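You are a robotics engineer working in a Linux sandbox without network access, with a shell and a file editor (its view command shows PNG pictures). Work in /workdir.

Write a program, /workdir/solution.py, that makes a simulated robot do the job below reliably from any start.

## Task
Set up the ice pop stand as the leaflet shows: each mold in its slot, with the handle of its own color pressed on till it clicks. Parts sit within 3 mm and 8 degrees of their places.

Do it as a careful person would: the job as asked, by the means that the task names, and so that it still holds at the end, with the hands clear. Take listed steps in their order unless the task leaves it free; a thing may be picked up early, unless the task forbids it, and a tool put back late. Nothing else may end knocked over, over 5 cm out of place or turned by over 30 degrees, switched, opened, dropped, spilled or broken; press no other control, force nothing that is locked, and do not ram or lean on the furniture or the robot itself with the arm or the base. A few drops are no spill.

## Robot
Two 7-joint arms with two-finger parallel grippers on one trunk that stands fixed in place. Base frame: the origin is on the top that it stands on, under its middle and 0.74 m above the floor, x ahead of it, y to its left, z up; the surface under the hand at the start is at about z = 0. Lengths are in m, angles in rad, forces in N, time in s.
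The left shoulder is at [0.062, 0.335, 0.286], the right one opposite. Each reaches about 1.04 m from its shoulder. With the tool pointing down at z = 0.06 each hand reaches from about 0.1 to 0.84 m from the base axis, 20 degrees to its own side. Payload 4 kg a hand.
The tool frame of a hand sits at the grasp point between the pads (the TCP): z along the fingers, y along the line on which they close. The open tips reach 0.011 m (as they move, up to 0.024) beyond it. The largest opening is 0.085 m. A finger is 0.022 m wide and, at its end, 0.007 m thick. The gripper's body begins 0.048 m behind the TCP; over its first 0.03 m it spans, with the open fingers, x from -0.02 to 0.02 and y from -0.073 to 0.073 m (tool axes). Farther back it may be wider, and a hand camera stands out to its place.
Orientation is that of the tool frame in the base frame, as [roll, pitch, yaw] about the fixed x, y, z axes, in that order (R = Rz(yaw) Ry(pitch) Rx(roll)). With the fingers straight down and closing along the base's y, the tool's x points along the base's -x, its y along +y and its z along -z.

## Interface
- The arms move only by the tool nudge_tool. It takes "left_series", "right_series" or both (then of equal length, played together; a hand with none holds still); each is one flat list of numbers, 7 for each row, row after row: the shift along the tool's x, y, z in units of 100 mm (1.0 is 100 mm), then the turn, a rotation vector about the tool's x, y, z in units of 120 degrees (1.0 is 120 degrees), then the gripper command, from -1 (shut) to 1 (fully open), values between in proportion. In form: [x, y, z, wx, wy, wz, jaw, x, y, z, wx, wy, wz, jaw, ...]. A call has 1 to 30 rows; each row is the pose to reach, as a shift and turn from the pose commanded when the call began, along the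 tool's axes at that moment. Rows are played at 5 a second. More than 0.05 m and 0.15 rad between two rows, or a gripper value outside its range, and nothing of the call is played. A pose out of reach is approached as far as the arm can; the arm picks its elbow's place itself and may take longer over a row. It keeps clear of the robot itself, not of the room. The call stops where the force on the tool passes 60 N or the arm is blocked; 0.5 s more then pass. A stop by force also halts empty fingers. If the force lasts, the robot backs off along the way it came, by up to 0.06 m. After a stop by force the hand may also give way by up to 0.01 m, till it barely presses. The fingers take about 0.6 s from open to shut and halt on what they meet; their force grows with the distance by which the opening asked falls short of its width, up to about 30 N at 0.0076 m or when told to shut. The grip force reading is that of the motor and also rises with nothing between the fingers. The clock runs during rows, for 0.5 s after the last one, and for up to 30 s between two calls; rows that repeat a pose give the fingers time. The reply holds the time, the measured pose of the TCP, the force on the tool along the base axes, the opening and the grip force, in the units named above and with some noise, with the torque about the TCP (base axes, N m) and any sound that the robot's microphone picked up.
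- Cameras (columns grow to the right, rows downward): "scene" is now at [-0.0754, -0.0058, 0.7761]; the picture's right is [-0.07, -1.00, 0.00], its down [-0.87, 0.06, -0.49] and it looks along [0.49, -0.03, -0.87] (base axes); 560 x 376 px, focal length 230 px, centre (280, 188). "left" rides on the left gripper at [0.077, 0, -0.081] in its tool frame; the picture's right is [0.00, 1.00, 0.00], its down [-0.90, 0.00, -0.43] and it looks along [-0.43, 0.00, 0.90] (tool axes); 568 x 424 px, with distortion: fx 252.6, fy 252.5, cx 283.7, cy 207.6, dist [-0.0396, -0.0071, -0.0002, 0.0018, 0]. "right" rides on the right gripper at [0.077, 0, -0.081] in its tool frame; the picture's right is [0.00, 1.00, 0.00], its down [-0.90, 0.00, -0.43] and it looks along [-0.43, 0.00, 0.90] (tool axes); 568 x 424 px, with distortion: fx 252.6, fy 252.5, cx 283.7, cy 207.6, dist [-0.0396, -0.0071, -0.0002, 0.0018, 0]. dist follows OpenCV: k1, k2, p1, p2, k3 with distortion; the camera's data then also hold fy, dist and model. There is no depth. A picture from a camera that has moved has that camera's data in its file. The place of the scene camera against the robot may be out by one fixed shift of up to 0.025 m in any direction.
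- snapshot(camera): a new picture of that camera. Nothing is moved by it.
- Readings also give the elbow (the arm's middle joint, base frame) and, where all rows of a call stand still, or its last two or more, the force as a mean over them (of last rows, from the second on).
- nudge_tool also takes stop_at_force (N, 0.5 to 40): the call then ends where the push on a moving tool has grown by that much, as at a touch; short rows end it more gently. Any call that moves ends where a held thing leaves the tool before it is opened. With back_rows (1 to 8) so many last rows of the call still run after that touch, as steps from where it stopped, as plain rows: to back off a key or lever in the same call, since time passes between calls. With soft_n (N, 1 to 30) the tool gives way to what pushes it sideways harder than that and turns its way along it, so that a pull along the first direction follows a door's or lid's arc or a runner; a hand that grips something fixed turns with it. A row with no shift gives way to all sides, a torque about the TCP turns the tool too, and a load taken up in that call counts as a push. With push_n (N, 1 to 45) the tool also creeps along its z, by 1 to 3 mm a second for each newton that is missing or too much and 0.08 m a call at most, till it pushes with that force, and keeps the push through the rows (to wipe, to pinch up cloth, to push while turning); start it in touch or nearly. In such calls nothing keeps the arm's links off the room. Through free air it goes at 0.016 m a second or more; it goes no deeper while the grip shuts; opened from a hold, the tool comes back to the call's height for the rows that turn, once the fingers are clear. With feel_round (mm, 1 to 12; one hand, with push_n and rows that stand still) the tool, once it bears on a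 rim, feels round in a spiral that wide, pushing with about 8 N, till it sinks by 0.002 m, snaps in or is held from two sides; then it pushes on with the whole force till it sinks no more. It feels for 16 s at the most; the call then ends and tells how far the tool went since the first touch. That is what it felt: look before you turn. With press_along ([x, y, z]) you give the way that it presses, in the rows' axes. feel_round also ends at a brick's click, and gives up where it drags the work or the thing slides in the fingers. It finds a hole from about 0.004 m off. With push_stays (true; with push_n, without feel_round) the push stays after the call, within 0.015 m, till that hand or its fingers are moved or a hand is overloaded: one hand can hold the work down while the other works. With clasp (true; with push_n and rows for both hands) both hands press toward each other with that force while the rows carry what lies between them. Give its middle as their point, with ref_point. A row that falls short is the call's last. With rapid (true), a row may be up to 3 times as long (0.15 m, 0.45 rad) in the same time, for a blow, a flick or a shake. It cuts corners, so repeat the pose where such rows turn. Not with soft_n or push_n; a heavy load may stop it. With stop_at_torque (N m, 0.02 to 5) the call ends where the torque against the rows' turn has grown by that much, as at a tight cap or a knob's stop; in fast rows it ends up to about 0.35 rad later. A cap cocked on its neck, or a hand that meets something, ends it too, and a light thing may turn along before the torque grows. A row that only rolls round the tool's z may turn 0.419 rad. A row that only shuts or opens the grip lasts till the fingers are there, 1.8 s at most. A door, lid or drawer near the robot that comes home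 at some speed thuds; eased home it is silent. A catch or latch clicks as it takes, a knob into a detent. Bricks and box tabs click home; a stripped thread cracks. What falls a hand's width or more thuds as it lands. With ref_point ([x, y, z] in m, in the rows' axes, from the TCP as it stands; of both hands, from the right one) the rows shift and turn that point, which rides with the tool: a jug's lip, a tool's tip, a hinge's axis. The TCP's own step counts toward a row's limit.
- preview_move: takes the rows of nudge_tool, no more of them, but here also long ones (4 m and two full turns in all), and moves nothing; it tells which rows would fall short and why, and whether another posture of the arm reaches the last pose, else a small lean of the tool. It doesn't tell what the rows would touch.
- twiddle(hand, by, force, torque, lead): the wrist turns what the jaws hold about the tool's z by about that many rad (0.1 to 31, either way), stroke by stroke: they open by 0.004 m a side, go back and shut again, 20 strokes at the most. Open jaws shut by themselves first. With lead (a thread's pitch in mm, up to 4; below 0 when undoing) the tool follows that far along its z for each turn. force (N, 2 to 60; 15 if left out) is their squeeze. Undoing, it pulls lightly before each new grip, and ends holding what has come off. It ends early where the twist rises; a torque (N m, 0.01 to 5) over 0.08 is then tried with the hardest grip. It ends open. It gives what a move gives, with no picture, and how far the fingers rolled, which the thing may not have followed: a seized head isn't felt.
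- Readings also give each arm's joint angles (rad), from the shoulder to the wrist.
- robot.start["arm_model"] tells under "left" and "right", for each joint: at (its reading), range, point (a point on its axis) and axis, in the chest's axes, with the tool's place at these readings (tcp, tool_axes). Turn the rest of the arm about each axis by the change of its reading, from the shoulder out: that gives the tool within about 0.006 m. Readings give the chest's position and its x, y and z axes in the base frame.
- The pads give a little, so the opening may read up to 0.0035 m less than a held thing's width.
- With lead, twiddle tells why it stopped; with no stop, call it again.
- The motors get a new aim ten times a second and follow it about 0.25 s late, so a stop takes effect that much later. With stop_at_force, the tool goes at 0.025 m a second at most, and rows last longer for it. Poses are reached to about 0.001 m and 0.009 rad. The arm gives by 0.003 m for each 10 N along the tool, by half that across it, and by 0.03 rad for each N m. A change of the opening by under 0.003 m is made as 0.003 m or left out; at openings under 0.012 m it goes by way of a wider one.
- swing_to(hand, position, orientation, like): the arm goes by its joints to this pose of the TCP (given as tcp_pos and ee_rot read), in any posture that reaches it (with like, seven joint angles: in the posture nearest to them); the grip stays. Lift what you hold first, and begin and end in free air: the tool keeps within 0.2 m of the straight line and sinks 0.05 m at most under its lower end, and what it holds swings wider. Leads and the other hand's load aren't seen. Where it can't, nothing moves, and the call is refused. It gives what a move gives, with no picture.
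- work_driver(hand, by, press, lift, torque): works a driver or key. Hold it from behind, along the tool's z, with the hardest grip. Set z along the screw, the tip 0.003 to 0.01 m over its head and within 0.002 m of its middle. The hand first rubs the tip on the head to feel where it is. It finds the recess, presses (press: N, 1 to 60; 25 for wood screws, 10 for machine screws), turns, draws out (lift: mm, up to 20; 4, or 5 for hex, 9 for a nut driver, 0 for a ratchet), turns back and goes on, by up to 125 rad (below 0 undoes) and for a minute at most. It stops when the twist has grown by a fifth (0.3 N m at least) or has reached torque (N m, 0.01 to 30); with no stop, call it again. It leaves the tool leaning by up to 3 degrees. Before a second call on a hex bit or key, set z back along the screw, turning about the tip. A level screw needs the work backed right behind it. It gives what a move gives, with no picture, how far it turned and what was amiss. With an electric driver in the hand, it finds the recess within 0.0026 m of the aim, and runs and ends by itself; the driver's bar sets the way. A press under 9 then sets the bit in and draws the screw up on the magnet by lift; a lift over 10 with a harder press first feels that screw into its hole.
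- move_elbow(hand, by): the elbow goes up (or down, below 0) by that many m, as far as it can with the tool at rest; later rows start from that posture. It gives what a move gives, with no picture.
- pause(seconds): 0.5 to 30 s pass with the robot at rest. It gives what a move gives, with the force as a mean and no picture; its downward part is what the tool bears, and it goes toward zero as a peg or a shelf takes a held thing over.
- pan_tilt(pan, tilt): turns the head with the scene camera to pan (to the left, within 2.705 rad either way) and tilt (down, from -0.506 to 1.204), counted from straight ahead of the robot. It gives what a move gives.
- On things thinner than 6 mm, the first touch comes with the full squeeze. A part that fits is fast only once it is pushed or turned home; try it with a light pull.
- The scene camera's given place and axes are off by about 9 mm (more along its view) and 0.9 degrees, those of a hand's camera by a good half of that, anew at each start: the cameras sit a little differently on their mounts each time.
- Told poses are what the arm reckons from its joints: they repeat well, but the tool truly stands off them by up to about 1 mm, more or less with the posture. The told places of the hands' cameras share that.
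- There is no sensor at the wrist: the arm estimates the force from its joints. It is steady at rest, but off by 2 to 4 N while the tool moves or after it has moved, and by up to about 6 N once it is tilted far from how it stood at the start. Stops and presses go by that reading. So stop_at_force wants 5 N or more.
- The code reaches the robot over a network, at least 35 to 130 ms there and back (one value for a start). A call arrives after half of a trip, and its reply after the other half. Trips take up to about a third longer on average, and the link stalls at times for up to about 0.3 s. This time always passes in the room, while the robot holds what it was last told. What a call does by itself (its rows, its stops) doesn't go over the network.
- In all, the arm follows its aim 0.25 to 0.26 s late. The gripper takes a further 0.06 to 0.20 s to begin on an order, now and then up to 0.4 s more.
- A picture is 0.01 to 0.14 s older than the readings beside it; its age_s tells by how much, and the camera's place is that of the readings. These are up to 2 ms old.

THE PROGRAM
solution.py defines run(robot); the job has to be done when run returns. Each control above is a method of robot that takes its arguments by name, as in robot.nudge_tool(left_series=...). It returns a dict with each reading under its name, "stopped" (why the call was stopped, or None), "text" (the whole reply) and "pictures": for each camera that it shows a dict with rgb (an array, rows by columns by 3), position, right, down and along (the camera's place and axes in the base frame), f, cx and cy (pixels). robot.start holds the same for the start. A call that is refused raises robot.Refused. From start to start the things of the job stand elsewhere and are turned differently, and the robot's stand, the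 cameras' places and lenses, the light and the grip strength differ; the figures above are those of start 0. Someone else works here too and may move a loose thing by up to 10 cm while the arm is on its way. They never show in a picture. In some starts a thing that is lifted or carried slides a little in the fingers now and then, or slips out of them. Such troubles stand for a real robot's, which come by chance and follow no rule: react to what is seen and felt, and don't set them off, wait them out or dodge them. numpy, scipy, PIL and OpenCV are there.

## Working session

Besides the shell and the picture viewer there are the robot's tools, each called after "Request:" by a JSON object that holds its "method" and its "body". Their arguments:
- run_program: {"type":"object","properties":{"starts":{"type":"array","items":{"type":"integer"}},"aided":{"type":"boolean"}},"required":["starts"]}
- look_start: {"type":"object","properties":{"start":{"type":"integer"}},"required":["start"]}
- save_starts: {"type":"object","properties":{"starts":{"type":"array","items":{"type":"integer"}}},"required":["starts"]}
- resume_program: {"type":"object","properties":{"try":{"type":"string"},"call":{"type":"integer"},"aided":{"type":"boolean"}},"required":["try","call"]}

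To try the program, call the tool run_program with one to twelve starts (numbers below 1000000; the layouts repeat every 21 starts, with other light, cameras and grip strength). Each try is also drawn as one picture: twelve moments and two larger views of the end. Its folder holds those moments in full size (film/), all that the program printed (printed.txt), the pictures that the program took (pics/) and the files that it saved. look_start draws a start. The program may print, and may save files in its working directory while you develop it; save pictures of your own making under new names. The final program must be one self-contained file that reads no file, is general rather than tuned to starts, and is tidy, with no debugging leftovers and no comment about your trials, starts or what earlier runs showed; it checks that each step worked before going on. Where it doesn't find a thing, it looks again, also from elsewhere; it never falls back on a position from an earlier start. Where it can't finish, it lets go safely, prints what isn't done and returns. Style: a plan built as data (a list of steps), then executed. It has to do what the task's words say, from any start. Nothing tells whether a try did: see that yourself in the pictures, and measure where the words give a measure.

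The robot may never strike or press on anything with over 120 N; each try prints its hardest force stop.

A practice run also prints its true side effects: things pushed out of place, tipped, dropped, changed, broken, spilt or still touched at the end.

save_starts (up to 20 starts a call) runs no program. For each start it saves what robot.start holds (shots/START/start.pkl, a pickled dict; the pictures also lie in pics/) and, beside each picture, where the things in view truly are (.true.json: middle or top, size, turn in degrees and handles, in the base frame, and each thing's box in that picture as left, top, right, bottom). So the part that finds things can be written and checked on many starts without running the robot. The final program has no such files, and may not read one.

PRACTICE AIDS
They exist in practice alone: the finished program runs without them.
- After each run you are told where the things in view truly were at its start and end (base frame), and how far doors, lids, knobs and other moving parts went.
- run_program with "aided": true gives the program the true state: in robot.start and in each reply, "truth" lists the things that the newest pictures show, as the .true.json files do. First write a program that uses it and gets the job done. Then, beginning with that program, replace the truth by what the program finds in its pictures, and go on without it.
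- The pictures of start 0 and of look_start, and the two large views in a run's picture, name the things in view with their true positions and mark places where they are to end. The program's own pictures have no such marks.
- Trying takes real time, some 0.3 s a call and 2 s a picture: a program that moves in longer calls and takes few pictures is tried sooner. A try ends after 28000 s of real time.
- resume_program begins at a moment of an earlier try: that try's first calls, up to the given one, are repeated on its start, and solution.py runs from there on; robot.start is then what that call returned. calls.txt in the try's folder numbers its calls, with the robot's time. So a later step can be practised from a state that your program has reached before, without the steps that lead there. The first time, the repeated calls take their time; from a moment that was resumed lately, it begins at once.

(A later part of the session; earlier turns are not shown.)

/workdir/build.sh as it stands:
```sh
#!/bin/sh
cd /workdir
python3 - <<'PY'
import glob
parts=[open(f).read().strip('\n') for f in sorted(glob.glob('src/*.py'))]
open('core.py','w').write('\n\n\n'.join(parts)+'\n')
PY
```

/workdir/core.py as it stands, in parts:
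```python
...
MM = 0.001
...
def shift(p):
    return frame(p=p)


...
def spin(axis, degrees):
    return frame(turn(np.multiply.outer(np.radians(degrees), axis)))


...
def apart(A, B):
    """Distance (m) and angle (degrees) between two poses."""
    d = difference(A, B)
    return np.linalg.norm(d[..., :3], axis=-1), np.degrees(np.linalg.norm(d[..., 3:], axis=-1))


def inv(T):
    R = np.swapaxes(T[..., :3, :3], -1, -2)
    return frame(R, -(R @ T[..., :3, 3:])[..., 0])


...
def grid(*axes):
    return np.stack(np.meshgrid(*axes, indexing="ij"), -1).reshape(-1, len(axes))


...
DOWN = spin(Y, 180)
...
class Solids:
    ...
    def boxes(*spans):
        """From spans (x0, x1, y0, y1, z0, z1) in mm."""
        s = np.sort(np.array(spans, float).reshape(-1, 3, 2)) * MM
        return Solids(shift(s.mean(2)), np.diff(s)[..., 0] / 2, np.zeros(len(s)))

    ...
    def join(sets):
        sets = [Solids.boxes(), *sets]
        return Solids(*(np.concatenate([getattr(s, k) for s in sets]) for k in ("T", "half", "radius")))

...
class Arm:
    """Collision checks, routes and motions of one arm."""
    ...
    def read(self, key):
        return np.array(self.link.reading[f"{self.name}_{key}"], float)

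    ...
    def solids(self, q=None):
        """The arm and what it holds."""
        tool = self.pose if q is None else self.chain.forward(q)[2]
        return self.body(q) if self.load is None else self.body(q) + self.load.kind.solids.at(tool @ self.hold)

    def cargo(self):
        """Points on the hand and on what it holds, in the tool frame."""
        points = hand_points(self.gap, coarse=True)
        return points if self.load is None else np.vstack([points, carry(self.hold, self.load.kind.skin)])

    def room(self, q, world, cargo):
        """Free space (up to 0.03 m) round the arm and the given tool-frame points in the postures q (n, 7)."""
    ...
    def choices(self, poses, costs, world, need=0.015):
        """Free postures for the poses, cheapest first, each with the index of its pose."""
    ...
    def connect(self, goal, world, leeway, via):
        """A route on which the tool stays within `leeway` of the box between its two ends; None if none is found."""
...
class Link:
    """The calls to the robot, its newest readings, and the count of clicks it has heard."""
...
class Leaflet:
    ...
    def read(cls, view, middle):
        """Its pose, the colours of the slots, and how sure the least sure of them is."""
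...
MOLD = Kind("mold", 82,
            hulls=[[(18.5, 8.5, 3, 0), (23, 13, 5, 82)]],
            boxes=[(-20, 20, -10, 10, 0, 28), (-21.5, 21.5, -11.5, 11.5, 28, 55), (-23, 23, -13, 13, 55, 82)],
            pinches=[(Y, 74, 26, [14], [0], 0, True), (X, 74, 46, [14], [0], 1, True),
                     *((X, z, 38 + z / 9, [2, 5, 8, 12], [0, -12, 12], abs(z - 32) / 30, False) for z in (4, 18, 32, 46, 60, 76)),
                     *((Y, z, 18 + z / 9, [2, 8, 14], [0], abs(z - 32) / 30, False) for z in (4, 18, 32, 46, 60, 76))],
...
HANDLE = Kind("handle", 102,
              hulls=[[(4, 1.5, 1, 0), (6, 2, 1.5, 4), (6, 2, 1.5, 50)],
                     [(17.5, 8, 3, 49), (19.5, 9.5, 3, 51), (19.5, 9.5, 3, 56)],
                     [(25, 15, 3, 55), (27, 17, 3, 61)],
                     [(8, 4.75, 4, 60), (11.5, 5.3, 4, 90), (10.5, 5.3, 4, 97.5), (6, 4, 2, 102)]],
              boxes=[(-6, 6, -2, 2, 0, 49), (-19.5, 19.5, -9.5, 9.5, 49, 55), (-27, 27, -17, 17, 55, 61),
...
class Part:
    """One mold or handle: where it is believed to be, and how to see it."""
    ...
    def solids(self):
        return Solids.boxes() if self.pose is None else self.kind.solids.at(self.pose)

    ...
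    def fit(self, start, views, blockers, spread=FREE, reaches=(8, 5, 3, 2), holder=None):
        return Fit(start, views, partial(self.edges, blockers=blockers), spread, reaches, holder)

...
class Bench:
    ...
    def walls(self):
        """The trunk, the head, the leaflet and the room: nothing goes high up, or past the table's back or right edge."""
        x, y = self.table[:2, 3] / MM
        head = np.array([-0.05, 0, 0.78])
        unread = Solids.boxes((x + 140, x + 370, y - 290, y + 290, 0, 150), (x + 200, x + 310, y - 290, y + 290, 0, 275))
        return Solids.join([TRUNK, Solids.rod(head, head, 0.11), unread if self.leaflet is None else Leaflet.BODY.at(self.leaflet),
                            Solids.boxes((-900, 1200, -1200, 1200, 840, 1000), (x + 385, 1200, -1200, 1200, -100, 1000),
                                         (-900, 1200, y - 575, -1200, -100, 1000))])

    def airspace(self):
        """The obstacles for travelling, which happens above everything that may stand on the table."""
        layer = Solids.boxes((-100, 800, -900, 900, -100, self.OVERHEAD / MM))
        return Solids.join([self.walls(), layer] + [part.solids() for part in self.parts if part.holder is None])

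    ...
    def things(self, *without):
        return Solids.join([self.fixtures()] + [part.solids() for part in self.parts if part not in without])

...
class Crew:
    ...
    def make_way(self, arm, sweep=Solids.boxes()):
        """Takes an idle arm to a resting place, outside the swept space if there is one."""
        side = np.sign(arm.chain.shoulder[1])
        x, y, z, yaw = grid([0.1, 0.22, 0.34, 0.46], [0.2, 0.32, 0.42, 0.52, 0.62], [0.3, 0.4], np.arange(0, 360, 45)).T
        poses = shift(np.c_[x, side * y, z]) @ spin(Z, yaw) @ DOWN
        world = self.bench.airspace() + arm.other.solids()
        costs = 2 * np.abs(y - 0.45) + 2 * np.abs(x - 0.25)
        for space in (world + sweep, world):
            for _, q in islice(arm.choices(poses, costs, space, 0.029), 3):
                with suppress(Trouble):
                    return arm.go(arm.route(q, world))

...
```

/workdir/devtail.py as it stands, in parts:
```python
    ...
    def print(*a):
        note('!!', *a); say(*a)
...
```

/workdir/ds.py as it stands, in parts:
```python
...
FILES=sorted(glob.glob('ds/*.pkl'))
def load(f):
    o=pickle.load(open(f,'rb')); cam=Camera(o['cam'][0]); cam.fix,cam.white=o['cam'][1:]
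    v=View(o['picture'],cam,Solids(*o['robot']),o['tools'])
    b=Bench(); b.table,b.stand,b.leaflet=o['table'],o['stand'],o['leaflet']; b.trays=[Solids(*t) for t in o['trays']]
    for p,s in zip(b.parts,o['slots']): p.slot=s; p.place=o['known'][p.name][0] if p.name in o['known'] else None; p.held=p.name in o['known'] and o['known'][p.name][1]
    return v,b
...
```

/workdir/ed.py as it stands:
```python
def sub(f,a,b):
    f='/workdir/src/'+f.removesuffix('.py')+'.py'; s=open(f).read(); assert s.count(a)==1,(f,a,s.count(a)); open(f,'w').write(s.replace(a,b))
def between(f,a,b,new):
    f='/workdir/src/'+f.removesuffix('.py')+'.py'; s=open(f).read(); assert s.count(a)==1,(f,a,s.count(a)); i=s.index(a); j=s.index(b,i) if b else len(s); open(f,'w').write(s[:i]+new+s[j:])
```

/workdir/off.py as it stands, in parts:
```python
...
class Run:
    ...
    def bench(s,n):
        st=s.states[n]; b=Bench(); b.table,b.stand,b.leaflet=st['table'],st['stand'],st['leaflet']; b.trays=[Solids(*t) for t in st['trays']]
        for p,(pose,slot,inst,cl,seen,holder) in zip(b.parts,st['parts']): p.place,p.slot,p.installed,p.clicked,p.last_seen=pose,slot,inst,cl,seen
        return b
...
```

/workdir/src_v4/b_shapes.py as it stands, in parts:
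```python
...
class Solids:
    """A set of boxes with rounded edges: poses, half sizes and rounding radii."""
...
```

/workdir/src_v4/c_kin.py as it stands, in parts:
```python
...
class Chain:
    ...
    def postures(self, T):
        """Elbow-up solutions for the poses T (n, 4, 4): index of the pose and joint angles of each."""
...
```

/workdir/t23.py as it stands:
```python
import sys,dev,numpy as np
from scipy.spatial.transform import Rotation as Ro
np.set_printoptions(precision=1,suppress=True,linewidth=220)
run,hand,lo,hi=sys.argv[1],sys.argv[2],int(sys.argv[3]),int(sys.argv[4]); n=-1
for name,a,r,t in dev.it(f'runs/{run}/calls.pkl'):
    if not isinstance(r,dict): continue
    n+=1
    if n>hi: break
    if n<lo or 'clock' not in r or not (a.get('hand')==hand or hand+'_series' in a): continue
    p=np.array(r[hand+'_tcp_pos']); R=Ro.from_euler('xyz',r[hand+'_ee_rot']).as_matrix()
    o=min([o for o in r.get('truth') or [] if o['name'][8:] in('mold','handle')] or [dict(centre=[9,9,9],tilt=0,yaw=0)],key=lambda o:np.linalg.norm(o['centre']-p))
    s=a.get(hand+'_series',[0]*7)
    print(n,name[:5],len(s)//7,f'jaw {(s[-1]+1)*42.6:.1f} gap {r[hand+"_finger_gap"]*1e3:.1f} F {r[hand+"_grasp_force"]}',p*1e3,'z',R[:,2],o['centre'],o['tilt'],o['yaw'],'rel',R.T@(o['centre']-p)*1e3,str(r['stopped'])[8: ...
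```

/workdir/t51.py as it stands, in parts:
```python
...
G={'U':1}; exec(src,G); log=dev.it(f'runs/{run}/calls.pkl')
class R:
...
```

```bash
cd /workdir && cat > t52.py <<'EOF'
import glob,pickle,time
from off import *
np.set_printoptions(precision=2)
class Rb:
    def __init__(s,start): s.start=start
for f in sorted(glob.glob('route_*.pkl')):
    d=pickle.load(open(f,'rb')); link=Link(Rb(d['start'])); arm=Arm(d['name'],link); link.reading.update(d['reading'])
    world=Solids(*d['world']); arm.cargo=lambda:d['cargo']
    q=np.linspace(d['q'],d['goal'],15); print(f,len(world.T),'line room',(arm.room(q,world,d['cargo'])*1e3).round())
    for k in range(len(world.T)):
        r=arm.room(q,world[k:k+1],d['cargo'])*1e3
        if r.min()<15: print('   solid',k,world.T[k,:3,3],world.half[k],world.radius[k],r.min().round())
    t=time.time(); print('  ',[arm.connect(d['goal'],world,50*np.array([.05,.05,.025]),()) is not None for _ in range(3)],time.time()-t)
EOF
python3 t52.py; sed -n 1,103p src/b_shapes.py | grep -n "TRUNK" -A3 | head
```

```text
route_016_start0_0.pkl 52 line room [ 19.   4.  -9. -19. -27. -33. -36. -41. -69. -95. -96. -68. -38.  -8.  20.]
   solid 0 [0.   0.   0.42] [0.   0.   0.42] 0.052 -96.0
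   solid 8 [0.35 0.   0.  ] [0.45 0.9  0.11] 0.0 -36.0
   solid 19 [ 0.29 -0.06  0.05] [0.02 0.01 0.01] 0.0 11.0
   solid 20 [ 0.29 -0.06  0.08] [0.02 0.01 0.01] 0.0 -12.0
   solid 23 [ 0.29 -0.14  0.08] [0.02 0.01 0.01] 0.0 13.0
   [False, True, False] 4.512250900268555
route_016_start0_1.pkl 52 line room [  19.    1.  -15.  -27.  -37.  -44.  -48.  -54.  -85. -116.  -90.  -59.  -32.  -10.   16.]
   solid 0 [0.   0.   0.42] [0.   0.   0.42] 0.052 -116.0
   solid 8 [0.35 0.   0.  ] [0.45 0.9  0.11] 0.0 -49.0
   solid 16 [0.29 0.01 0.05] [0.02 0.01 0.01] 0.0 3.0
   solid 17 [0.29 0.01 0.08] [0.02 0.01 0.01] 0.0 -2.0
   solid 19 [ 0.29 -0.06  0.05] [0.02 0.01 0.01] 0.0 10.0
   solid 20 [ 0.29 -0.06  0.08] [0.02 0.01 0.01] 0.0 -2.0
   solid 49 [ 0.06 -0.33  0.14] [0.   0.   0.14] 0.048 -3.0
   solid 50 [ 0.06 -0.33  0.26] [0.   0.   0.02] 0.066 -21.0
   solid 51 [ 0.06 -0.33  0.36] [0.   0.   0.07] 0.055 -29.0
   [False, False, False] 4.40654993057251
route_016_start0_2.pkl 52 line room [  19.    1.  -15.  -28.  -37.  -44.  -48.  -54.  -85. -115.  -91.  -59.  -32.  -11.   16.]
   solid 0 [0.   0.   0.42] [0.   0.   0.42] 0.052 -115.0
   solid 8 [0.35 0.   0.  ] [0.45 0.9  0.11] 0.0 -49.0
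   solid 16 [0.29 0.01 0.05] [0.02 0.01 0.01] 0.0 3.0
   solid 17 [0.29 0.01 0.08] [0.02 0.01 0.01] 0.0 -3.0
   solid 19 [ 0.29 -0.06  0.05] [0.02 0.01 0.01] 0.0 10.0
   solid 20 [ 0.29 -0.06  0.08] [0.02 0.01 0.01] 0.0 -2.0
   solid 49 [ 0.06 -0.33  0.14] [0.   0.   0.14] 0.048 -3.0
   solid 50 [ 0.06 -0.33  0.26] [0.   0.   0.02] 0.066 -21.0
   solid 51 [ 0.06 -0.33  0.36] [0.   0.   0.07] 0.055 -29.0
   [False, False, False] 4.252394437789917
route_016_start0_3.pkl 52 line room [  19.    1.  -15.  -28.  -37.  -44.  -48.  -54.  -85. -115.  -90.  -59.  -32.  -11.   16.]
   solid 0 [0.   0.   0.42] [0.   0.   0.42] 0.052 -115.0
   solid 8 [0.35 0.   0.  ] [0.45 0.9  0.11] 0.0 -49.0
   solid 16 [0.29 0.01 0.05] [0.02 0.01 0.01] 0.0 3.0
   solid 17 [0.29 0.01 0.08] [0.02 0.01 0.01] 0.0 -3.0
   solid 19 [ 0.29 -0.06  0.05] [0.02 0.01 0.01] 0.0 10.0
   solid 20 [ 0.29 -0.06  0.08] [0.02 0.01 0.01] 0.0 -2.0
   solid 49 [ 0.06 -0.33  0.14] [0.   0.   0.14] 0.048 -3.0
   solid 50 [ 0.06 -0.33  0.26] [0.   0.   0.02] 0.066 -21.0
   solid 51 [ 0.06 -0.33  0.36] [0.   0.   0.07] 0.055 -29.0
   [False, False, False] 3.957059383392334
route_016_start17_0.pkl 79 line room [  30.   23.    0.  -15.  -40.  -66. -102. -101.  -79.  -69.  -53.  -30.   -9.    4.   18.]
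   solid 0 [0.   0.   0.42] [0.   0.   0.42] 0.052 -102.0
   solid 8 [0.35 0.   0.  ] [0.45 0.9  0.11] 0.0 -80.0
   solid 13 [ 0.35 -0.11  0.05] [0.02 0.01 0.01] 0.0 4.0
   solid 14 [ 0.35 -0.11  0.08] [0.02 0.01 0.01] 0.0 -5.0
   solid 18 [ 0.28 -0.04  0.02] [0.02 0.01 0.01] 0.0 15.0
   solid 19 [ 0.28 -0.04  0.05] [0.02 0.01 0.01] 0.0 5.0
   solid 20 [ 0.28 -0.04  0.08] [0.02 0.01 0.01] 0.0 -5.0
   solid 21 [ 0.28 -0.11  0.02] [0.02 0.01 0.01] 0.0 -0.0
   solid 22 [ 0.28 -0.11  0.05] [0.02 0.01 0.01] 0.0 -8.0
   solid 23 [ 0.28 -0.11  0.08] [0.02 0.01 0.01] 0.0 -9.0
   solid 25 [ 0.28 -0.19  0.05] [0.02 0.01 0.01] 0.0 10.0
   solid 26 [ 0.28 -0.19  0.08] [0.02 0.01 0.01] 0.0 -3.0
   solid 32 [ 0.35 -0.11  0.06] [0.01 0.   0.02] 0.0 7.0
   solid 33 [ 0.35 -0.11  0.09] [0.02 0.01 0.  ] 0.0 1.0
   solid 34 [ 0.35 -0.11  0.09] [0.03 0.02 0.  ] 0.0 -1.0
   solid 35 [ 0.35 -0.11  0.1 ] [0.01 0.01 0.01] 0.0 4.0
   solid 36 [ 0.35 -0.11  0.12] [0.01 0.01 0.01] 0.0 9.0
   solid 42 [ 0.28 -0.11  0.06] [0.01 0.   0.02] 0.0 -2.0
   solid 43 [ 0.28 -0.11  0.09] [0.02 0.01 0.  ] 0.0 -2.0
   solid 44 [ 0.28 -0.11  0.09] [0.03 0.02 0.  ] 0.0 -3.0
   solid 45 [ 0.28 -0.11  0.1 ] [0.01 0.01 0.01] 0.0 1.0
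   solid 46 [ 0.28 -0.11  0.12] [0.01 0.01 0.01] 0.0 -2.0
   solid 47 [ 0.28 -0.19  0.06] [0.01 0.   0.02] 0.0 9.0
   solid 48 [ 0.28 -0.19  0.09] [0.02 0.01 0.  ] 0.0 -1.0
   solid 49 [ 0.28 -0.19  0.09] [0.03 0.02 0.  ] 0.0 -2.0
   solid 50 [ 0.28 -0.19  0.1 ] [0.01 0.01 0.01] 0.0 3.0
   solid 51 [ 0.28 -0.19  0.12] [0.01 0.01 0.01] 0.0 -3.0
   solid 78 [ 0.31 -0.21  0.19] [0.01 0.01 0.01] 0.0 9.0
   [False, False, False] 4.033360958099365
route_016_start5_0.pkl 79 line room [ 30.  30.  30.  30.  30.  30.  30.  26.  -7. -21. -39. -67. -39. -10.  20.]
   solid 58 [ 0.33 -0.31  0.4 ] [0.01 0.   0.02] 0.0 -11.0
   solid 60 [ 0.32 -0.3   0.4 ] [0.01 0.   0.02] 0.0 -17.0
   solid 62 [ 0.32 -0.3   0.43] [0.02 0.02 0.01] 0.0 -38.0
   solid 63 [ 0.36 -0.34  0.44] [0.02 0.02 0.01] 0.0 9.0
   solid 64 [ 0.32 -0.3   0.44] [0.02 0.02 0.01] 0.0 -44.0
   solid 66 [ 0.31 -0.29  0.47] [0.02 0.02 0.02] 0.0 -67.0
   solid 67 [ 0.34 -0.32  0.47] [0.02 0.04 0.03] 0.0 -45.0
   solid 68 [ 0.34 -0.32  0.55] [0.04 0.04 0.05] 0.0 -33.0
   solid 69 [ 0.31 -0.35  0.5 ] [0.02 0.01 0.02] 0.0 -15.0
   solid 70 [ 0.38 -0.28  0.55] [0.02 0.05 0.02] 0.0 -21.0
   solid 71 [ 0.39 -0.27  0.5 ] [0.03 0.01 0.02] 0.0 -12.0
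   [False, False, False] 4.66709041595459
route_016_start5_1.pkl 79 line room [ 30.  30.  30.  30.  30.  30.  30.  26.  -7. -21. -39. -67. -39. -10.  20.]
   solid 58 [ 0.33 -0.31  0.4 ] [0.01 0.   0.02] 0.0 -11.0
   solid 60 [ 0.32 -0.3   0.4 ] [0.01 0.   0.02] 0.0 -17.0
   solid 62 [ 0.32 -0.3   0.43] [0.02 0.02 0.01] 0.0 -38.0
   solid 63 [ 0.36 -0.34  0.44] [0.02 0.02 0.01] 0.0 9.0
   solid 64 [ 0.32 -0.3   0.44] [0.02 0.02 0.01] 0.0 -44.0
   solid 66 [ 0.31 -0.29  0.47] [0.02 0.02 0.02] 0.0 -67.0
   solid 67 [ 0.34 -0.32  0.47] [0.02 0.04 0.03] 0.0 -45.0
   solid 68 [ 0.34 -0.32  0.55] [0.04 0.04 0.05] 0.0 -33.0
   solid 69 [ 0.31 -0.35  0.5 ] [0.02 0.01 0.02] 0.0 -15.0
   solid 70 [ 0.38 -0.28  0.55] [0.02 0.05 0.02] 0.0 -21.0
   solid 71 [ 0.39 -0.27  0.5 ] [0.03 0.01 0.02] 0.0 -12.0
   [False, False, False] 3.846052646636963
103:TRUNK = Solids.rod(0 * Z, 0.85 * Z, 0.052)
```

```bash
cd /workdir && cat > t53.py <<'EOF'
import sys
exec(open('t51.py').read().split("r=R()")[0])
r=R(); mw=G['Crew'].make_way; globals().update({k:G[k] for k in 'grid shift spin DOWN Z islice'.split()})
def hook(self,arm,sweep=G['Solids'].boxes()):
    if r.n>=int(sys.argv[3]):
        side = np.sign(arm.chain.shoulder[1])
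        x, y, z, yaw = grid([0.1, 0.22, 0.34, 0.46], [0.2, 0.32, 0.42, 0.52, 0.62], [0.3, 0.4], np.arange(0, 360, 45)).T
        poses = shift(np.c_[x, side * y, z]) @ spin(Z, yaw) @ DOWN
        world = self.bench.airspace() + arm.other.solids()
        i,q=arm.chain.postures(poses); c=arm.cargo()
        a=arm.room(q,world,c); b=arm.room(q,world+sweep,c); print(r.n,arm.name,len(q),(a>.029).sum(),(b>.029).sum(),np.sort(b)[-5:]*1e3,arm.q)
        for k in np.argsort(-b)[:6]: print('  ',poses[i[k],:3,3],q[k])
    return mw(self,arm,sweep)
G['Crew'].make_way=hook; G['print']=lambda *a:None
G['run'](r)
EOF
python3 t53.py 016_start5 358 352; cat src/c_kin.py
```

```text
354 right 2200 527 0 [16.91 16.92 16.93 17.32 17.32] [ 0.09 -0.09  0.05  1.64  0.    1.58  0.75]
   [ 0.46 -0.42  0.4 ] [-0.55  0.26 -0.45  1.28  0.11  1.62  0.9 ]
   [ 0.46 -0.42  0.4 ] [-0.55  0.26 -0.45  1.28  0.11  1.62  2.47]
   [ 0.46 -0.32  0.4 ] [-0.31  0.24 -0.45  1.32  0.1   1.61  1.45]
   [ 0.46 -0.32  0.4 ] [-0.31  0.24 -0.45  1.32  0.1   1.61 -2.48]
   [ 0.46 -0.32  0.4 ] [-0.31  0.24 -0.45  1.32  0.1   1.61  0.66]
   [ 0.46 -0.32  0.4 ] [-0.31  0.24 -0.45  1.32  0.1   1.61 -1.69]
356 right 2200 527 0 [16.91 16.92 16.93 17.32 17.32] [ 0.09 -0.09  0.05  1.64  0.    1.58  0.75]
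   [ 0.46 -0.42  0.4 ] [-0.55  0.26 -0.45  1.28  0.11  1.62  0.9 ]
   [ 0.46 -0.42  0.4 ] [-0.55  0.26 -0.45  1.28  0.11  1.62  2.47]
   [ 0.46 -0.32  0.4 ] [-0.31  0.24 -0.45  1.32  0.1   1.61  1.45]
   [ 0.46 -0.32  0.4 ] [-0.31  0.24 -0.45  1.32  0.1   1.61 -2.48]
   [ 0.46 -0.32  0.4 ] [-0.31  0.24 -0.45  1.32  0.1   1.61  0.66]
   [ 0.46 -0.32  0.4 ] [-0.31  0.24 -0.45  1.32  0.1   1.61 -1.69]
# ---------------------------------------------------------------- kinematics

class Chain:
    """Forward and inverse kinematics of one arm, from the robot's own arm model."""

    ROLLS = np.array([0, -0.45, 0.45, -0.9, 0.9, -1.35, 1.35])

    def __init__(self, model, chest):
        self.low, self.high = np.array(model["range"]).T
        self.axis = unit(np.array(model["axis"]) @ chest[:3, :3].T)
        self.point = carry(chest, np.array(model["point"]))
        self.tool = chest @ frame(Rotation.from_matrix(np.array(model["tool_axes"]).T).as_matrix(), model["tcp"])
        self.point, self.axis, self.tool = self.forward(-np.array(model["at"]))
        self.shoulder = np.r_[self.point[0, :2], self.point[1, 2]]
        self.upper, self.lower, self.reach = np.diff(np.r_[self.point[1::2, 2], self.tool[2, 3]])

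    def forward(self, q):
        """Joint points, joint axes and tool pose for joint angles q (..., 7)."""
        R, p = np.eye(3), np.zeros(3)
        points, axes = np.empty(q.shape + (3,)), np.empty(q.shape + (3,))
        for j, (axis, point) in enumerate(zip(self.axis, self.point)):
            points[..., j, :], axes[..., j, :] = R @ point + p, R @ axis
            K, a = np.cross(np.eye(3), axis), q[..., j, None, None]
            R = R @ (np.eye(3) + np.sin(a) * K + (1 - np.cos(a)) * (K @ K))
            p = points[..., j, :] - R @ point
        return points, axes, frame(R, p) @ self.tool

    def follow(self, q, T, rounds=3):
        """The least joint motion from q that brings the tool to T, and whether it gets there."""
        for k in range(rounds + 1):
            points, axes, tool = self.forward(q)
            error = difference(tool, T)
            if k == rounds:
                return q, (np.abs(error) < [MM, MM, MM, 0.005, 0.005, 0.005]).all(-1) & (self.slack(q) > 0.05)
            J = np.concatenate([np.cross(axes, tool[..., None, :3, 3] - points), axes], -1)
            step = J @ np.linalg.solve(np.swapaxes(J, -1, -2) @ J + 1e-4 * np.eye(6), error[..., None])
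            q = q + np.clip(step[..., 0], -0.3, 0.3)

    def slack(self, q):
        return np.minimum(q - self.low, self.high - q).min(-1)

    def postures(self, T):
        """Elbow-up solutions for the poses T (n, 4, 4): index of the pose and joint angles of each."""
        if not len(T):
            return np.zeros(0, int), np.zeros((0, 7))
        index, roll, side = grid(np.arange(len(T)), self.ROLLS, [1, -1]).T
        index = index.astype(int)
        w = T[index, :3, 3] - self.reach * T[index, :3, 2] - self.shoulder
        bend = ((w ** 2).sum(1) - self.upper ** 2 - self.lower ** 2) / (2 * self.upper * self.lower)
        elbow = np.arccos(np.clip(bend, -1, 1))
        vx, vy = self.lower * np.sin(elbow) * [np.cos(roll), np.sin(roll)]
        vz = self.upper + self.lower * np.cos(elbow)
        rise = w[:, 2] / np.hypot(vx, vz)
        lean = np.arccos(np.clip(rise, -1, 1)) - np.arctan2(vx, vz)
        swivel = np.arctan2(w[:, 1], w[:, 0]) - np.arctan2(vy, vx * np.cos(lean) + vz * np.sin(lean))
        arm = turn(np.outer(swivel, Z)) @ turn(np.outer(lean, Y)) @ turn(np.outer(roll, Z)) @ turn(np.outer(elbow, Y))
        M = np.swapaxes(arm, 1, 2) @ T[index, :3, :3] @ self.tool[:3, :3].T
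        wrist = (np.arctan2(side * M[:, 1, 2], side * M[:, 0, 2]), side * np.arccos(np.clip(M[:, 2, 2], -1, 1)),
                 np.arctan2(side * M[:, 2, 1], -side * M[:, 2, 0]))
        q = wrap(np.stack([swivel, lean, roll, elbow, *wrist], 1)) * np.sign(self.axis.sum(1))
        keep = (np.abs(bend) < 0.97) & (np.abs(rise) < 1) & (self.slack(q) > 0.03)
        if not keep.any():
            return index[keep], q[keep]
        q, good = self.follow(q[keep], T[index[keep]])
        return index[keep][good], q[good]
```

```bash
cd /workdir && python3 - <<'EOF'
from ed import *
sub('k_crew','''        for space in (world + sweep, world):
            for _, q in islice(arm.choices(poses, costs, space, 0.029), 3):''','''        for space, need in ((world + sweep, 0.029), (world + sweep, 0.01), (world, 0.02)):
            for _, q in islice(arm.choices(poses, costs, space, need), 3):''')
sub('j_bench','''"""The trunk, the head, the leaflet and the room: nothing goes high up, or past the table's back or right edge."""''','''"""The trunk, head, leaflet and room: nothing goes high up, behind the trunk, or past the table's back or right edge."""''')
sub('j_bench','''(-900, 1200, y - 575, -1200, -100, 1000))''','''(-900, 1200, y - 575, -1200, -100, 1000), (-900, 0, -50, 50, -100, 1000))''')
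EOF
for k in 7 13 16 8 15 18 19; do echo "== $k"; grep -B3 -A2 -E "does not go in|not in its seat|did not click" runs/016_start$k/notes.txt | grep -vE " stand | around " | cut -c1-150; done
```

```text
== 7
[102 20]   hold orange mold [-0.3 -0.2  0.1 -0.1  0.  -0.1] [44] [70] 25.6
[104 20]   seat stopped in row 6 ( [-0.7 -0.2 32.4 -0.4  0.2  0.1] [ 1.  -0.8 -0.1]
[104 20] !! put the back row's molds in: the orange mold does not go in
[114 21]   measured orange mold [ 0.8  0.3 -4.4  0.6 -5.1 -1. ] 0.69 [88 86 61] 25.6
[119 22]   hold orange mold [ 1.  -0.5 -0.4 -0.2 -0.1 -0.4] [58] [65] 25.6
--
[298 42]   seat stopped in row 5 ( [-0.2  0.4  1.9  0.1 -0.3 -0. ] [ 2.2 -0.8 -2.4]
[299 42]   press 22 stopped in row 8 ( [ 0.1  0.5  0.3  0.3 -0.1  0.1] [ 0.9  1.8 -1.5] 1
[302 42]   seated orange handle [ 0.3  0.2  0.  -0.7  0.6 -0. ] 0.13 [88]
[302 42] !! press the back row's handles on: the orange handle is not in its seat
[303 42] looking at [346.7  86.1   0. ] left 0.2 ['orange handle']
[310 44] search orange handle [347.5  87.5  86.4] [-0. -0.  1.] 0.52 [19 62 51]
== 13
[82 16]   hold orange mold [0.1 0.6 0.1 0.2 0.1 0.1] [84] [108] 25.7
[84 16]   seat stopped in row 4 ( [-0.6 -0.  38.4 -0.1  0.  -0.1] [-0.1  0.2  0.4]
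[84 16] !! put the back row's molds in: the orange mold does not go in
[91 16]   measured orange mold [-2.2 -0.1  1.8 -0.1  0.  -0.1] 0.78 [105  63  49] 25.7
[94 16]   hold orange mold [ 0.7 -0.  -0.   0.2 -0.  -0. ] [79] [105] 25.7
== 16
[103 22]   hold orange mold [-0.2 -0.3 -0.8  0.2  0.  -0.2] [81] [104] 25.7
[105 22]   seat stopped in row 4 ( [-0.2 -0.1 39.1 -0.1  0.  -0.1] [0.2 1.4 1.2]
[105 22] !! put the back row's molds in: the orange mold does not go in
[112 23]   measured orange mold [-2.   0.7  1.4 -0.9 -0.1 -0.8] 0.54 [102  67  53] 25.7
[114 23]   hold orange mold [ 0.5 -0.5 -0.2 -0.  -0.  -0.1] [71] [100] 25.7
--
[217 29]   seated red mold [ 0.6 -0.2 -1.  -1.   0.2 -2.8] 0.68 [40 53 58]
[217 29]   seated orange mold [ 1.4 -1.  -2.3 -4.4  0.4 -1.3] 0.52 [48 48 49]
[217 29] !! check the molds: the orange mold is not in its seat
[218 29] looking at [ 346.7 -115.7    0. ] right 0.2 ['orange mold']
[225 31] search orange mold [ 346.2 -112.4   53.8] [-0.1  0.  -1. ] 0.6 [22 31 30]
--
[293 39]   seat stopped in row 11  [-0.2 -0.1  1.   0.1 -0.1 -0.1] [ 0.8 -1.5  1.7]
[296 39]   seated orange mold [ 0.4 -1.4 -0.9  2.3  1.   0. ] 0.12 [56]
[296 39] !! check the molds: the orange mold is not in its seat
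[297 39] looking at [ 346. -113.    0.] right 0.2 ['orange mold']
[303 41] search orange mold [ 347.3 -113.1   46.1] [-0.1 -0.1  1. ] 0.57 [20 56 33]
--
[324 45]   seated red mold [ 0.1  0.4 -0.3  0.3 -0.6  0.4] 0.8 [55 34 58]
[324 45]   seated orange mold [ 2.4  0.7 -2.2  0.  -2.2  2.1] 0.62 [63 48 48]
[324 45] !! check the molds: the orange mold is not in its seat
[325 45] looking at [ 347.5 -114.1    0. ] right 0.2 ['orange mold']
[332 46] search orange mold [ 346.2 -114.    56. ] [-0.1 -0.  -1. ] 0.66 [28 39 28]
--
[584 89] !! press the front row's handles on: the purple handle has slid in the fingers
[593 90]   measured purple handle [ 0.1  0.1 -0.3 -0.1  0.1  0.2] 0.79 [181  86  89] 53.9
[593 90]   seated purple mold [-0.8  0.1 -2.7 -2.3  1.  -1.1] 0.8 [ 4 55 10]
[593 90] !! press the front row's handles on: the purple mold is not in its seat
[600 90]   measured purple handle [ 0.1 -0.1  0.1 -0.  -0.  -0. ] 0.82 [181  90  86] 53.9
[600 90] lay aside purple handle [ 157.1 -103.8   35.2]
== 8
[243 32]   hold yellow handle [ 1.  -1.2  0.1 -0.1 -0.1 -0.2] [46] [51] 10.1
[244 32]   seated yellow mold [0. 0. 0. 0. 0. 0.] 0.0 [32]
[244 32] !! press the back row's handles on: the yellow mold is not in its seat
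[250 33]   measured yellow handle [ 0.   0.5  0.7  0.8  0.2 -0.9] 0.8 [64 74 36] 10.1
[250 33] lay aside yellow handle [142.1 184.9  46.4]
== 15
[182 20]   seated yellow mold [-1.7 -0.   1.2  0.4  2.8 -1.2] 0.85 [45 45 47]
[182 20]   seated green mold [-1.  -0.1  0.5  0.1  0.2 -0.4] 0.82 [22 46 53]
[182 20]   seated blue mold [-2.9 -0.8  0.3 -0.7  4.4 -0.3] 0.85 [59 51 45]
[182 20] !! check the molds: the blue mold is not in its seat
[183 20] looking at [ 282.  -113.1    0. ] right 0.2 ['blue mold']
[190 22] search blue mold [ 283.5 -113.8   49.8] [0. 0. 1.] 0.9 [63 51 66]
--
[443 49]   press 22 stopped in row 9 ( [ 0.4 -0.7  6.6  0.2  0.2  0. ] [-0.6  1.6  1.4] 0
[444 49]   press 30 stopped in row 12  [ 0.9 -1.8  6.1  0.   0.  -0.1] [-1.4  0.4  1.3] 0
[445 49]   press 38 stopped in row 16  [ 1.3 -4.2 -1.3 -0.5  0.1 -0.2] [-1.8  1.1 -0.3] 0
[445 49] !! press the front row's handles on: the blue handle did not click
[452 49]   measured blue handle [ 7.7  0.  -5.2  0.7  9.4  0.2] 0.9 [55 77 22] 10.1
[452 49]   seated blue mold [-0.3 -0.6  1.   0.5  0.7 -1.4] 0.83 [33 41 28]
== 18
[222 28]   hold yellow handle [ 0.  -0.2  0.1 -0.   0.   0.1] [47] [47] 9.9
[223 28]   seated yellow mold [0. 0. 0. 0. 0. 0.] 0.0 [31]
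[223 28] !! press the back row's handles on: the yellow mold is not in its seat
[229 29]   measured yellow handle [ 0.5  0.1  1.4  0.4  0.9 -0.8] 0.87 [64 82 67] 9.9
[229 29] lay aside yellow handle [135.5 127.3  46.8]
== 19
[403 43]   press 22 stopped in row 8 ( [ 0.7  0.9  8.8 -0.2 -0.1 -0.1] [-0.2 -0.6  2.2] 0
[404 43]   press 30 stopped in row 11  [ 1.8  4.1  6.1  0.5 -0.4  0.1] [ 0.2 -1.1  3.5] 0
[405 43]   press 38 stopped in row 14  [ 2.1  5.3  0.6  0.9 -0.4  0.1] [ 0.8 -1.3  4.2] 0
[405 43] !! press the front row's handles on: the blue handle did not click
[414 44]   measured blue handle [-7.8  0.7 -4.   1.1 -9.5 -1.1] 0.77 [51 75 53] 9.9
[414 44]   seated blue mold [-0.4  0.2 -2.1  0.7  1.5 -0. ] 0.77 [49 40 43]
```

```bash
cd /workdir && python3 - <<'EOF'
import re,glob,numpy as np
H=[]
for f in sorted(glob.glob('runs/016_*/notes.txt')):
    L=open(f).read().split('\n')
    for i,l in enumerate(L):
        if '  seat ' in l and ' press ' in L[i+1]:
            g=lambda s:[float(x) for x in re.findall(r'\[([^\]]*)\]',s)[1].split()]
            seq=[g(l)[2]]; j=i+1
            while '  press ' in L[j]: seq.append((g(L[j])[2],L[j][-1])); j+=1
            H.append((f[9:-10],seq))
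print(np.sort([s[0] for _,s in H]))
for h in H:
    if len(h[1])>2 or h[1][0]>4.5: print(h)
EOF
grep -B16 "blue handle did not click" runs/016_start15/notes.txt runs/016_start19/notes.txt | cut -d: -f2- | cut -c1-170 | grep -v stand
```

```text
[ 0.   0.3  0.4  0.6  0.8  0.8  0.8  0.8  0.9  1.   1.   1.   1.   1.
  1.1  1.1  1.1  1.2  1.2  1.2  1.4  1.4  1.4  1.5  1.5  1.5  1.5  1.5
  1.5  1.5  1.6  1.6  1.6  1.6  1.7  1.7  1.7  1.7  1.7  1.7  1.7  1.8
  1.9  1.9  1.9  2.   2.   2.   2.1  2.2  2.2  2.2  2.3  2.3  2.3  2.4
  2.4  2.4  2.4  2.5  2.6  2.7  2.7  2.8  3.5  3.9  6.8  8.8 11.2]
('start15', [8.8, (6.6, '0'), (6.1, '0'), (-1.3, '0')])
('start19', [11.2, (8.8, '0'), (6.1, '0'), (0.6, '0')])
('start19', [6.8, (0.8, '1')])
runs/016_start15/notes.txt-[419 47]   measured blue handle [-1.5  0.6  1.  -1.1  0.2 -0.7] 0.85 [221  75] 54.0
runs/016_start15/notes.txt-[422 47]   measured blue handle [-0.1 -0.1  0.  -0.1  0.  -0.1] 0.84 [222  86] 54.0
runs/016_start15/notes.txt-[424 47]   down None [-0.1  0.2  0.2  0.2 -0.4  0. ]
runs/016_start15/notes.txt-[425 47]   shut 10.1 10.6 25.7 [0.5 2.5 0.3]
runs/016_start15/notes.txt-[429 47]   measured blue handle [-0.8  0.2 -0.8 -0.1  0.9  0.9] 0.88 [116  62] 10.1
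runs/016_start15/notes.txt-[434 49]   hold blue handle [ 0.1 -0.1  0.5  0.  -0.1  0. ] [28] [49] 10.1
runs/016_start15/notes.txt-[435 49]   seated blue mold [ 0.2 -0.2  0.2  0.2 -0.1 -0.5] 0.62 [35]
runs/016_start15/notes.txt-[437 49]   hold blue handle [ 0.1 -0.2  0.6 -0.  -0.1 -0.1] [31] [48] 10.1
runs/016_start15/notes.txt-[440 49]   hold blue handle [ 0.1 -0.1  0.5  0.  -0.  -0. ] [29] [43] 10.1
runs/016_start15/notes.txt-[442 49]   seat stopped in row 5 ( [0.5 0.9 8.8 0.3 0.3 0. ] [-0.8  1.1 -0.3]
runs/016_start15/notes.txt-[443 49]   press 22 stopped in row 9 ( [ 0.4 -0.7  6.6  0.2  0.2  0. ] [-0.6  1.6  1.4] 0
runs/016_start15/notes.txt-[444 49]   press 30 stopped in row 12  [ 0.9 -1.8  6.1  0.   0.  -0.1] [-1.4  0.4  1.3] 0
runs/016_start15/notes.txt-[445 49]   press 38 stopped in row 16  [ 1.3 -4.2 -1.3 -0.5  0.1 -0.2] [-1.8  1.1 -0.3] 0
[445 49] !! press the front row's handles on: the blue handle did not click
--
runs/016_start19/notes.txt-[379 42]   measured blue handle [-0.7  0.3  1.7  0.1  0.7 -0.6] 0.82 [31 84] 12.0
runs/016_start19/notes.txt-[382 42]   measured blue handle [-0.1  0.1  0.2  0.1  0.  -0.1] 0.78 [31 97] 12.0
runs/016_start19/notes.txt-[384 42]   down None [-0.  -0.1  0.2 -0.3  0.1  0. ]
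runs/016_start19/notes.txt-[385 42]   shut 9.9 10.6 27.7 [1.8 3.4 1.2]
runs/016_start19/notes.txt-[389 42]   measured blue handle [ 0.7  0.8 -1.4 -1.  -0.4 -0.9] 0.85 [77 60] 9.9
runs/016_start19/notes.txt-[394 43]   hold blue handle [-0.8 -0.   0.3 -0.   0.  -0. ] [40] [47] 9.9
runs/016_start19/notes.txt-[395 43]   seated blue mold [ 0.2  0.1  0.1 -0.2 -0.1  0.4] 0.67 [32]
runs/016_start19/notes.txt-[397 43]   hold blue handle [-0.7 -0.   0.3 -0.   0.   0. ] [41] [45] 9.9
runs/016_start19/notes.txt-[400 43]   hold blue handle [-0.7  0.   0.1 -0.   0.1 -0. ] [33] [40] 9.9
runs/016_start19/notes.txt-[402 43]   seat stopped in row 4 ( [ 0.8 -0.5 11.2 -0.1 -0.4 -0.1] [ 0.1 -0.3  0.4]
runs/016_start19/notes.txt-[403 43]   press 22 stopped in row 8 ( [ 0.7  0.9  8.8 -0.2 -0.1 -0.1] [-0.2 -0.6  2.2] 0
runs/016_start19/notes.txt-[404 43]   press 30 stopped in row 11  [ 1.8  4.1  6.1  0.5 -0.4  0.1] [ 0.2 -1.1  3.5] 0
runs/016_start19/notes.txt-[405 43]   press 38 stopped in row 14  [ 2.1  5.3  0.6  0.9 -0.4  0.1] [ 0.8 -1.3  4.2] 0
[405 43] !! press the front row's handles on: the blue handle did not click
```

```bash
cd /workdir && python3 t23.py 016_start15 left 424 446 | cut -c1-220; python3 t23.py 016_start15 right 424 446 | cut -c1-220; python3 t23.py 016_start19 left 384 406 | cut -c1-220;  python3 t23.py 016_start19 right 384 406 | cut -c1-220
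```

```text
424 nudge 9 jaw 25.6 gap 25.9 F 0.1 [ 277.1 -224.2  192.3] z [-0.2 -0.9 -0.3] [0.269, -0.26, 0.18] 70 176.0 rel [ 0.1 -1.3 38.7]  
425 nudge 3 jaw 0.0 gap 10.1 F 25.7 [ 277.2 -224.3  192.5] z [-0.2 -0.9 -0.3] [0.269, -0.26, 0.179] 70 175.0 rel [-0.2 -0.1 39. ]  
430 swing 1 jaw 42.6 gap 10.1 F 25.3 [ 247.3 -221.   235.2] z [-0.5 -0.7 -0.6] [0.229, -0.247, 0.213] 55 117.0 rel [-0.  -0.3 38.8]  
431 swing 1 jaw 42.6 gap 10.1 F 25.6 [ 247.2 -141.5  235.7] z [-0.4 -0.4 -0.8] [0.227, -0.155, 0.199] 34 97.0 rel [ 3.8  0.  43.9]  
432 swing 1 jaw 42.6 gap 10.1 F 26.0 [278.1 -81.2 235.4] z [-0.3  0.  -1. ] [0.267, -0.075, 0.194] 16 86.0 rel [ 4.4 -0.1 43.1]  
433 swing 1 jaw 42.6 gap 10.1 F 25.9 [ 284.7 -111.1  220.6] z [-0. -0. -1.] [0.285, -0.108, 0.177] 3 91.0 rel [ 3.8  0.5 43.5]  
435 nudge 1 jaw 0.0 gap 10.1 F 25.5 [ 284.1 -111.1  220.3] z [ 0. -0. -1.] [0.284, -0.108, 0.177] 3 91.0 rel [ 4.3 -0.3 43.2]  
436 nudge 6 jaw 0.0 gap 10.1 F 25.2 [ 283.8 -111.8  190. ] z [-0. -0. -1.] [0.283, -0.109, 0.147] 3 91.0 rel [ 3.5 -0.5 43. ]  
438 nudge 1 jaw 0.0 gap 10.1 F 25.6 [ 283.9 -111.8  190.2] z [-0. -0. -1.] [0.283, -0.109, 0.147] 3 91.0 rel [ 3.5 -0.6 43.2]  
439 nudge 10 jaw 0.0 gap 10.1 F 25.9 [ 284.5 -112.   141.5] z [ 0. -0. -1.] [0.284, -0.109, 0.098] 3 91.0 rel [ 4.  -0.6 43.4]  
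441 nudge 1 jaw 0.0 gap 10.1 F 26.1 [ 284.6 -112.1  141.9] z [ 0. -0. -1.] [0.284, -0.109, 0.098] 3 91.0 rel [ 4.2 -0.7 43.8]  
442 nudge 5 jaw 0.0 gap 10.1 F 25.7 [ 284.9 -111.1  134.7] z [-0. -0. -1.] [0.285, -0.108, 0.091] 3 91.0 rel [ 3.7  0.4 43.7] in row 5 (left hand): the force on the tool changed by as much as was asked; the c 
443 nudge 16 jaw 0.0 gap 10.1 F 25.9 [ 284.8 -112.6  132.5] z [-0. -0. -1.] [0.284, -0.107, 0.09] 8 90.0 rel [ 6.3 -0.6 42.4] in row 9 (left hand): the force on the tool changed by as much as was asked; the c 
444 nudge 16 jaw 0.0 gap 10.1 F 26.0 [ 285.2 -113.6  132. ] z [-0. -0. -1.] [0.285, -0.108, 0.09] 9 90.0 rel [ 6.4 -0.1 41.9] in row 12 (left hand): the force on the tool changed by as much as was asked; the  
445 nudge 16 jaw 0.0 gap 10.1 F 25.8 [ 285.7 -115.6  124.5] z [-0. -0. -1.] [0.285, -0.109, 0.09] 9 90.0 rel [ 7.6 -0.5 34.3] in row 16 (left hand): the force on the tool changed by as much as was asked; the  
446 nudge 5 jaw 0.0 gap 10.1 F 26.1 [ 284.2 -110.7  220.1] z [ 0. -0. -1.] [0.284, -0.104, 0.185] 8 90.0 rel [ 7.8 -0.4 34.9]  
426 nudge 3 jaw 66.0 gap 65.9 F 0.1 [ 273.2 -270.6  192.5] z [-0.2  0.8 -0.6] [0.268, -0.26, 0.179] 70 175.0 rel [-5.2 -0.2 17.2]  
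427 nudge 4 jaw 66.0 gap 65.9 F 0.1 [ 285.1 -326.3  232.9] z [-0.2  0.8 -0.6] [0.268, -0.26, 0.179] 70 175.0 rel [-5.4  0.2 87. ]  
386 nudge 3 jaw 24.0 gap 23.7 F 0.1 [ 291.5 -150.8  194.5] z [-0.1 -0.9 -0.4] [0.298, -0.177, 0.199] 57 10.0 rel [-17.3  -1.5  21.2]  
387 nudge 4 jaw 24.0 gap 23.7 F 0.1 [301.4 -86.6 221.8] z [-0.1 -0.9 -0.4] [0.298, -0.177, 0.199] 57 10.0 rel [-17.6  -2.6  91.6]  
390 swing 1 jaw 42.6 gap 23.7 F 0.0 [340.5 420.5 300.2] z [ 0. -0. -1.] [0.346, 0.059, 0.086] 0 91.0 rel [-360.9    4.4  215.3]  
384 nudge 9 jaw 25.6 gap 26.9 F 0.1 [ 322.2 -205.4  220.9] z [-0.5  0.7 -0.5] [0.298, -0.176, 0.199] 57 10.0 rel [-1.2 -0.8 43.9]  
385 nudge 3 jaw 0.0 gap 9.9 F 27.7 [ 322.  -205.2  221. ] z [-0.5  0.7 -0.5] [0.298, -0.177, 0.199] 57 10.0 rel [-1.2  0.  43.1]  
391 swing 1 jaw 42.6 gap 9.9 F 27.9 [ 251.6 -152.8  219.4] z [-0.4 -0.3 -0.9] [0.233, -0.165, 0.182] 29 106.0 rel [-1.3 -0.5 43.5]  
392 swing 1 jaw 42.6 gap 9.9 F 28.1 [281.5  15.7 236.6] z [-0.2  0.2 -1. ] [0.272, 0.022, 0.195] 16 80.0 rel [-1.1 -0.8 43.1]  
393 swing 1 jaw 42.6 gap 9.9 F 27.8 [281.6 -14.4 220. ] z [-0.  0. -1.] [0.281, -0.015, 0.177] 2 91.0 rel [-0.9  0.1 43. ]  
395 nudge 1 jaw 0.0 gap 9.9 F 28.0 [284.6 -13.5 219.5] z [-0.  0. -1.] [0.284, -0.014, 0.177] 2 89.0 rel [-0.8 -0.1 42.5]  
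396 nudge 6 jaw 0.0 gap 9.9 F 27.8 [285.  -13.9 189.1] z [-0.  0. -1.] [0.284, -0.015, 0.146] 2 89.0 rel [-1.3 -0.4 43.1]  
398 nudge 1 jaw 0.0 gap 9.9 F 27.6 [284.1 -13.7 189.6] z [-0.  0. -1.] [0.283, -0.015, 0.146] 2 89.0 rel [-1.6 -0.5 43.6]  
399 nudge 10 jaw 0.0 gap 9.9 F 27.7 [284.5 -13.2 140.7] z [-0.  0. -1.] [0.284, -0.014, 0.098] 2 89.0 rel [-1.   0.1 42.7]  
401 nudge 1 jaw 0.0 gap 9.9 F 27.6 [284.6 -14.4 141.1] z [-0.  0. -1.] [0.284, -0.015, 0.098] 2 89.0 rel [-0.8 -0.  43.1]  
402 nudge 5 jaw 0.0 gap 9.9 F 27.7 [284.9 -14.3 135.9] z [-0.  0. -1.] [0.284, -0.016, 0.093] 2 89.0 rel [-1.9 -0.6 42.9] in row 4 (right hand): the force on the tool changed by as much as was asked; the  
403 nudge 16 jaw 0.0 gap 9.9 F 27.6 [285.  -12.9 133.5] z [-0.  0. -1.] [0.284, -0.016, 0.091] 3 89.0 rel [-3.2 -0.5 42.5] in row 8 (right hand): the force on the tool changed by as much as was asked; the  
404 nudge 16 jaw 0.0 gap 9.9 F 27.8 [285.9 -10.1 130.8] z [-0.  0. -1.] [0.285, -0.015, 0.09] 8 89.0 rel [-5.5 -0.5 40.7] in row 11 (right hand): the force on the tool changed by as much as was asked; the 
405 nudge 16 jaw 0.0 gap 9.9 F 27.6 [286.2  -9.1 125.3] z [-0.  0. -1.] [0.286, -0.015, 0.09] 8 89.0 rel [-6.6  0.1 35.2] in row 14 (right hand): the force on the tool changed by as much as was asked; the 
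406 nudge 5 jaw 0.0 gap 9.9 F 27.2 [284.1 -15.2 218.8] z [-0.  0. -1.] [0.283, -0.022, 0.184] 9 89.0 rel [-6.9 -0.5 34.8]  
```

```bash
cd /workdir && ./build.sh && cat > t54.py <<'EOF'
from ds import *
import types
rng=np.random.default_rng(0); rows=[]
SL=np.array([0.004,0.0005,0.004,0.009,0.03,0.009])
for f in FILES:
    v,b=load(f)
    for p in b.parts:
        if p.pose is None or p.held!=v.camera.name: continue
        arm=types.SimpleNamespace(name=p.held); hold=inv(v.tools[p.held])@p.pose; th=b.things(p)
        final=bool(hold[2,2]<-0.75) and (p.kind is MOLD or abs(hold[2,3]-0.04)<0.012)
        for size in (0,3,5,8):
            a=rng.uniform(0,2*np.pi); pads=shift(0.012*Z)
            h=shift(size*MM*np.array([np.cos(a),0,np.sin(a)]))@pads@spin(Y,rng.normal()*size*.3)@inv(pads)@hold
            t=p.fit(h,[v],th,Part.FAST,holder=arm); l=p.fit(h,[v],th,SL,(16,10,5,3,2),holder=arm)
            rows.append((p.kind is HANDLE,final,size,t.sought[0],t.hits[0],l.sought[0],l.hits[0],apart(t.pose,l.pose)[0]*1e3,apart(h,hold)[0]*1e3,'start14' in f))
R=np.array(rows,float); pickle.dump(R,open('slide.pkl','wb'))
EOF
python3 t54.py; cat > t55.py <<'EOF'
import pickle,numpy as np
R=pickle.load(open('slide.pkl','rb')); H,F,size,S,T,SL,L,move,true,s14=R.T
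def rep(name,al):
    print(f'{name:28}',' | '.join(' '.join(f'{100*al[(H==h)&(F==f)&(size==s)].mean():3.0f}' for s in (0,3,5,8)) for h,f in ((0,1),(1,1),(1,0))))
print([((H==h)&(F==f)&(size==0)).sum() for h,f in ((0,1),(1,1),(1,0))])
rep('old',T<.65*S-4)
for a,b in ((3,.05),(4,.1),(6,.1),(3,.15)):
    rep(f'gain {a} {b}',(L-T>a+b*S)|(T<.5*S-4))
    rep(f'  and move',((L-T>a+b*S)&(move>2))|(T<.5*S-4))
rep('move>2.5',((move>2.5)&(L>=T))|(T<.5*S-4))
rep('move>3',((move>3)&(L>=T))|(T<.5*S-4))
EOF
python3 t55.py
```

```text
[np.int64(97), np.int64(124), np.int64(59)]
old                            2  18  76  93 |   2  23  69  94 |   2  12  49  83
gain 3 0.05                   13  61  96 100 |   2  77  95  99 |  10  56  90 100
  and move                     5  39  93 100 |   1  60  94  99 |   3  36  80 100
gain 4 0.1                     7  44  91 100 |   1  65  93  98 |   7  39  81  97
  and move                     4  33  88 100 |   1  52  91  98 |   3  31  76  97
gain 6 0.1                     5  42  90  98 |   1  59  91  93 |   7  37  78  97
  and move                     4  31  88  98 |   1  48  90  93 |   3  31  75  97
gain 3 0.15                    5  38  89  98 |   1  60  91  93 |   7  32  73  97
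  and move                     4  28  87  98 |   1  48  90  93 |   3  29  68  97
move>2.5                       5  27  94 100 |   1  43  94 100 |   2  22  73 100
move>3                         1  18  89 100 |   1  24  92 100 |   2  15  63 100
```

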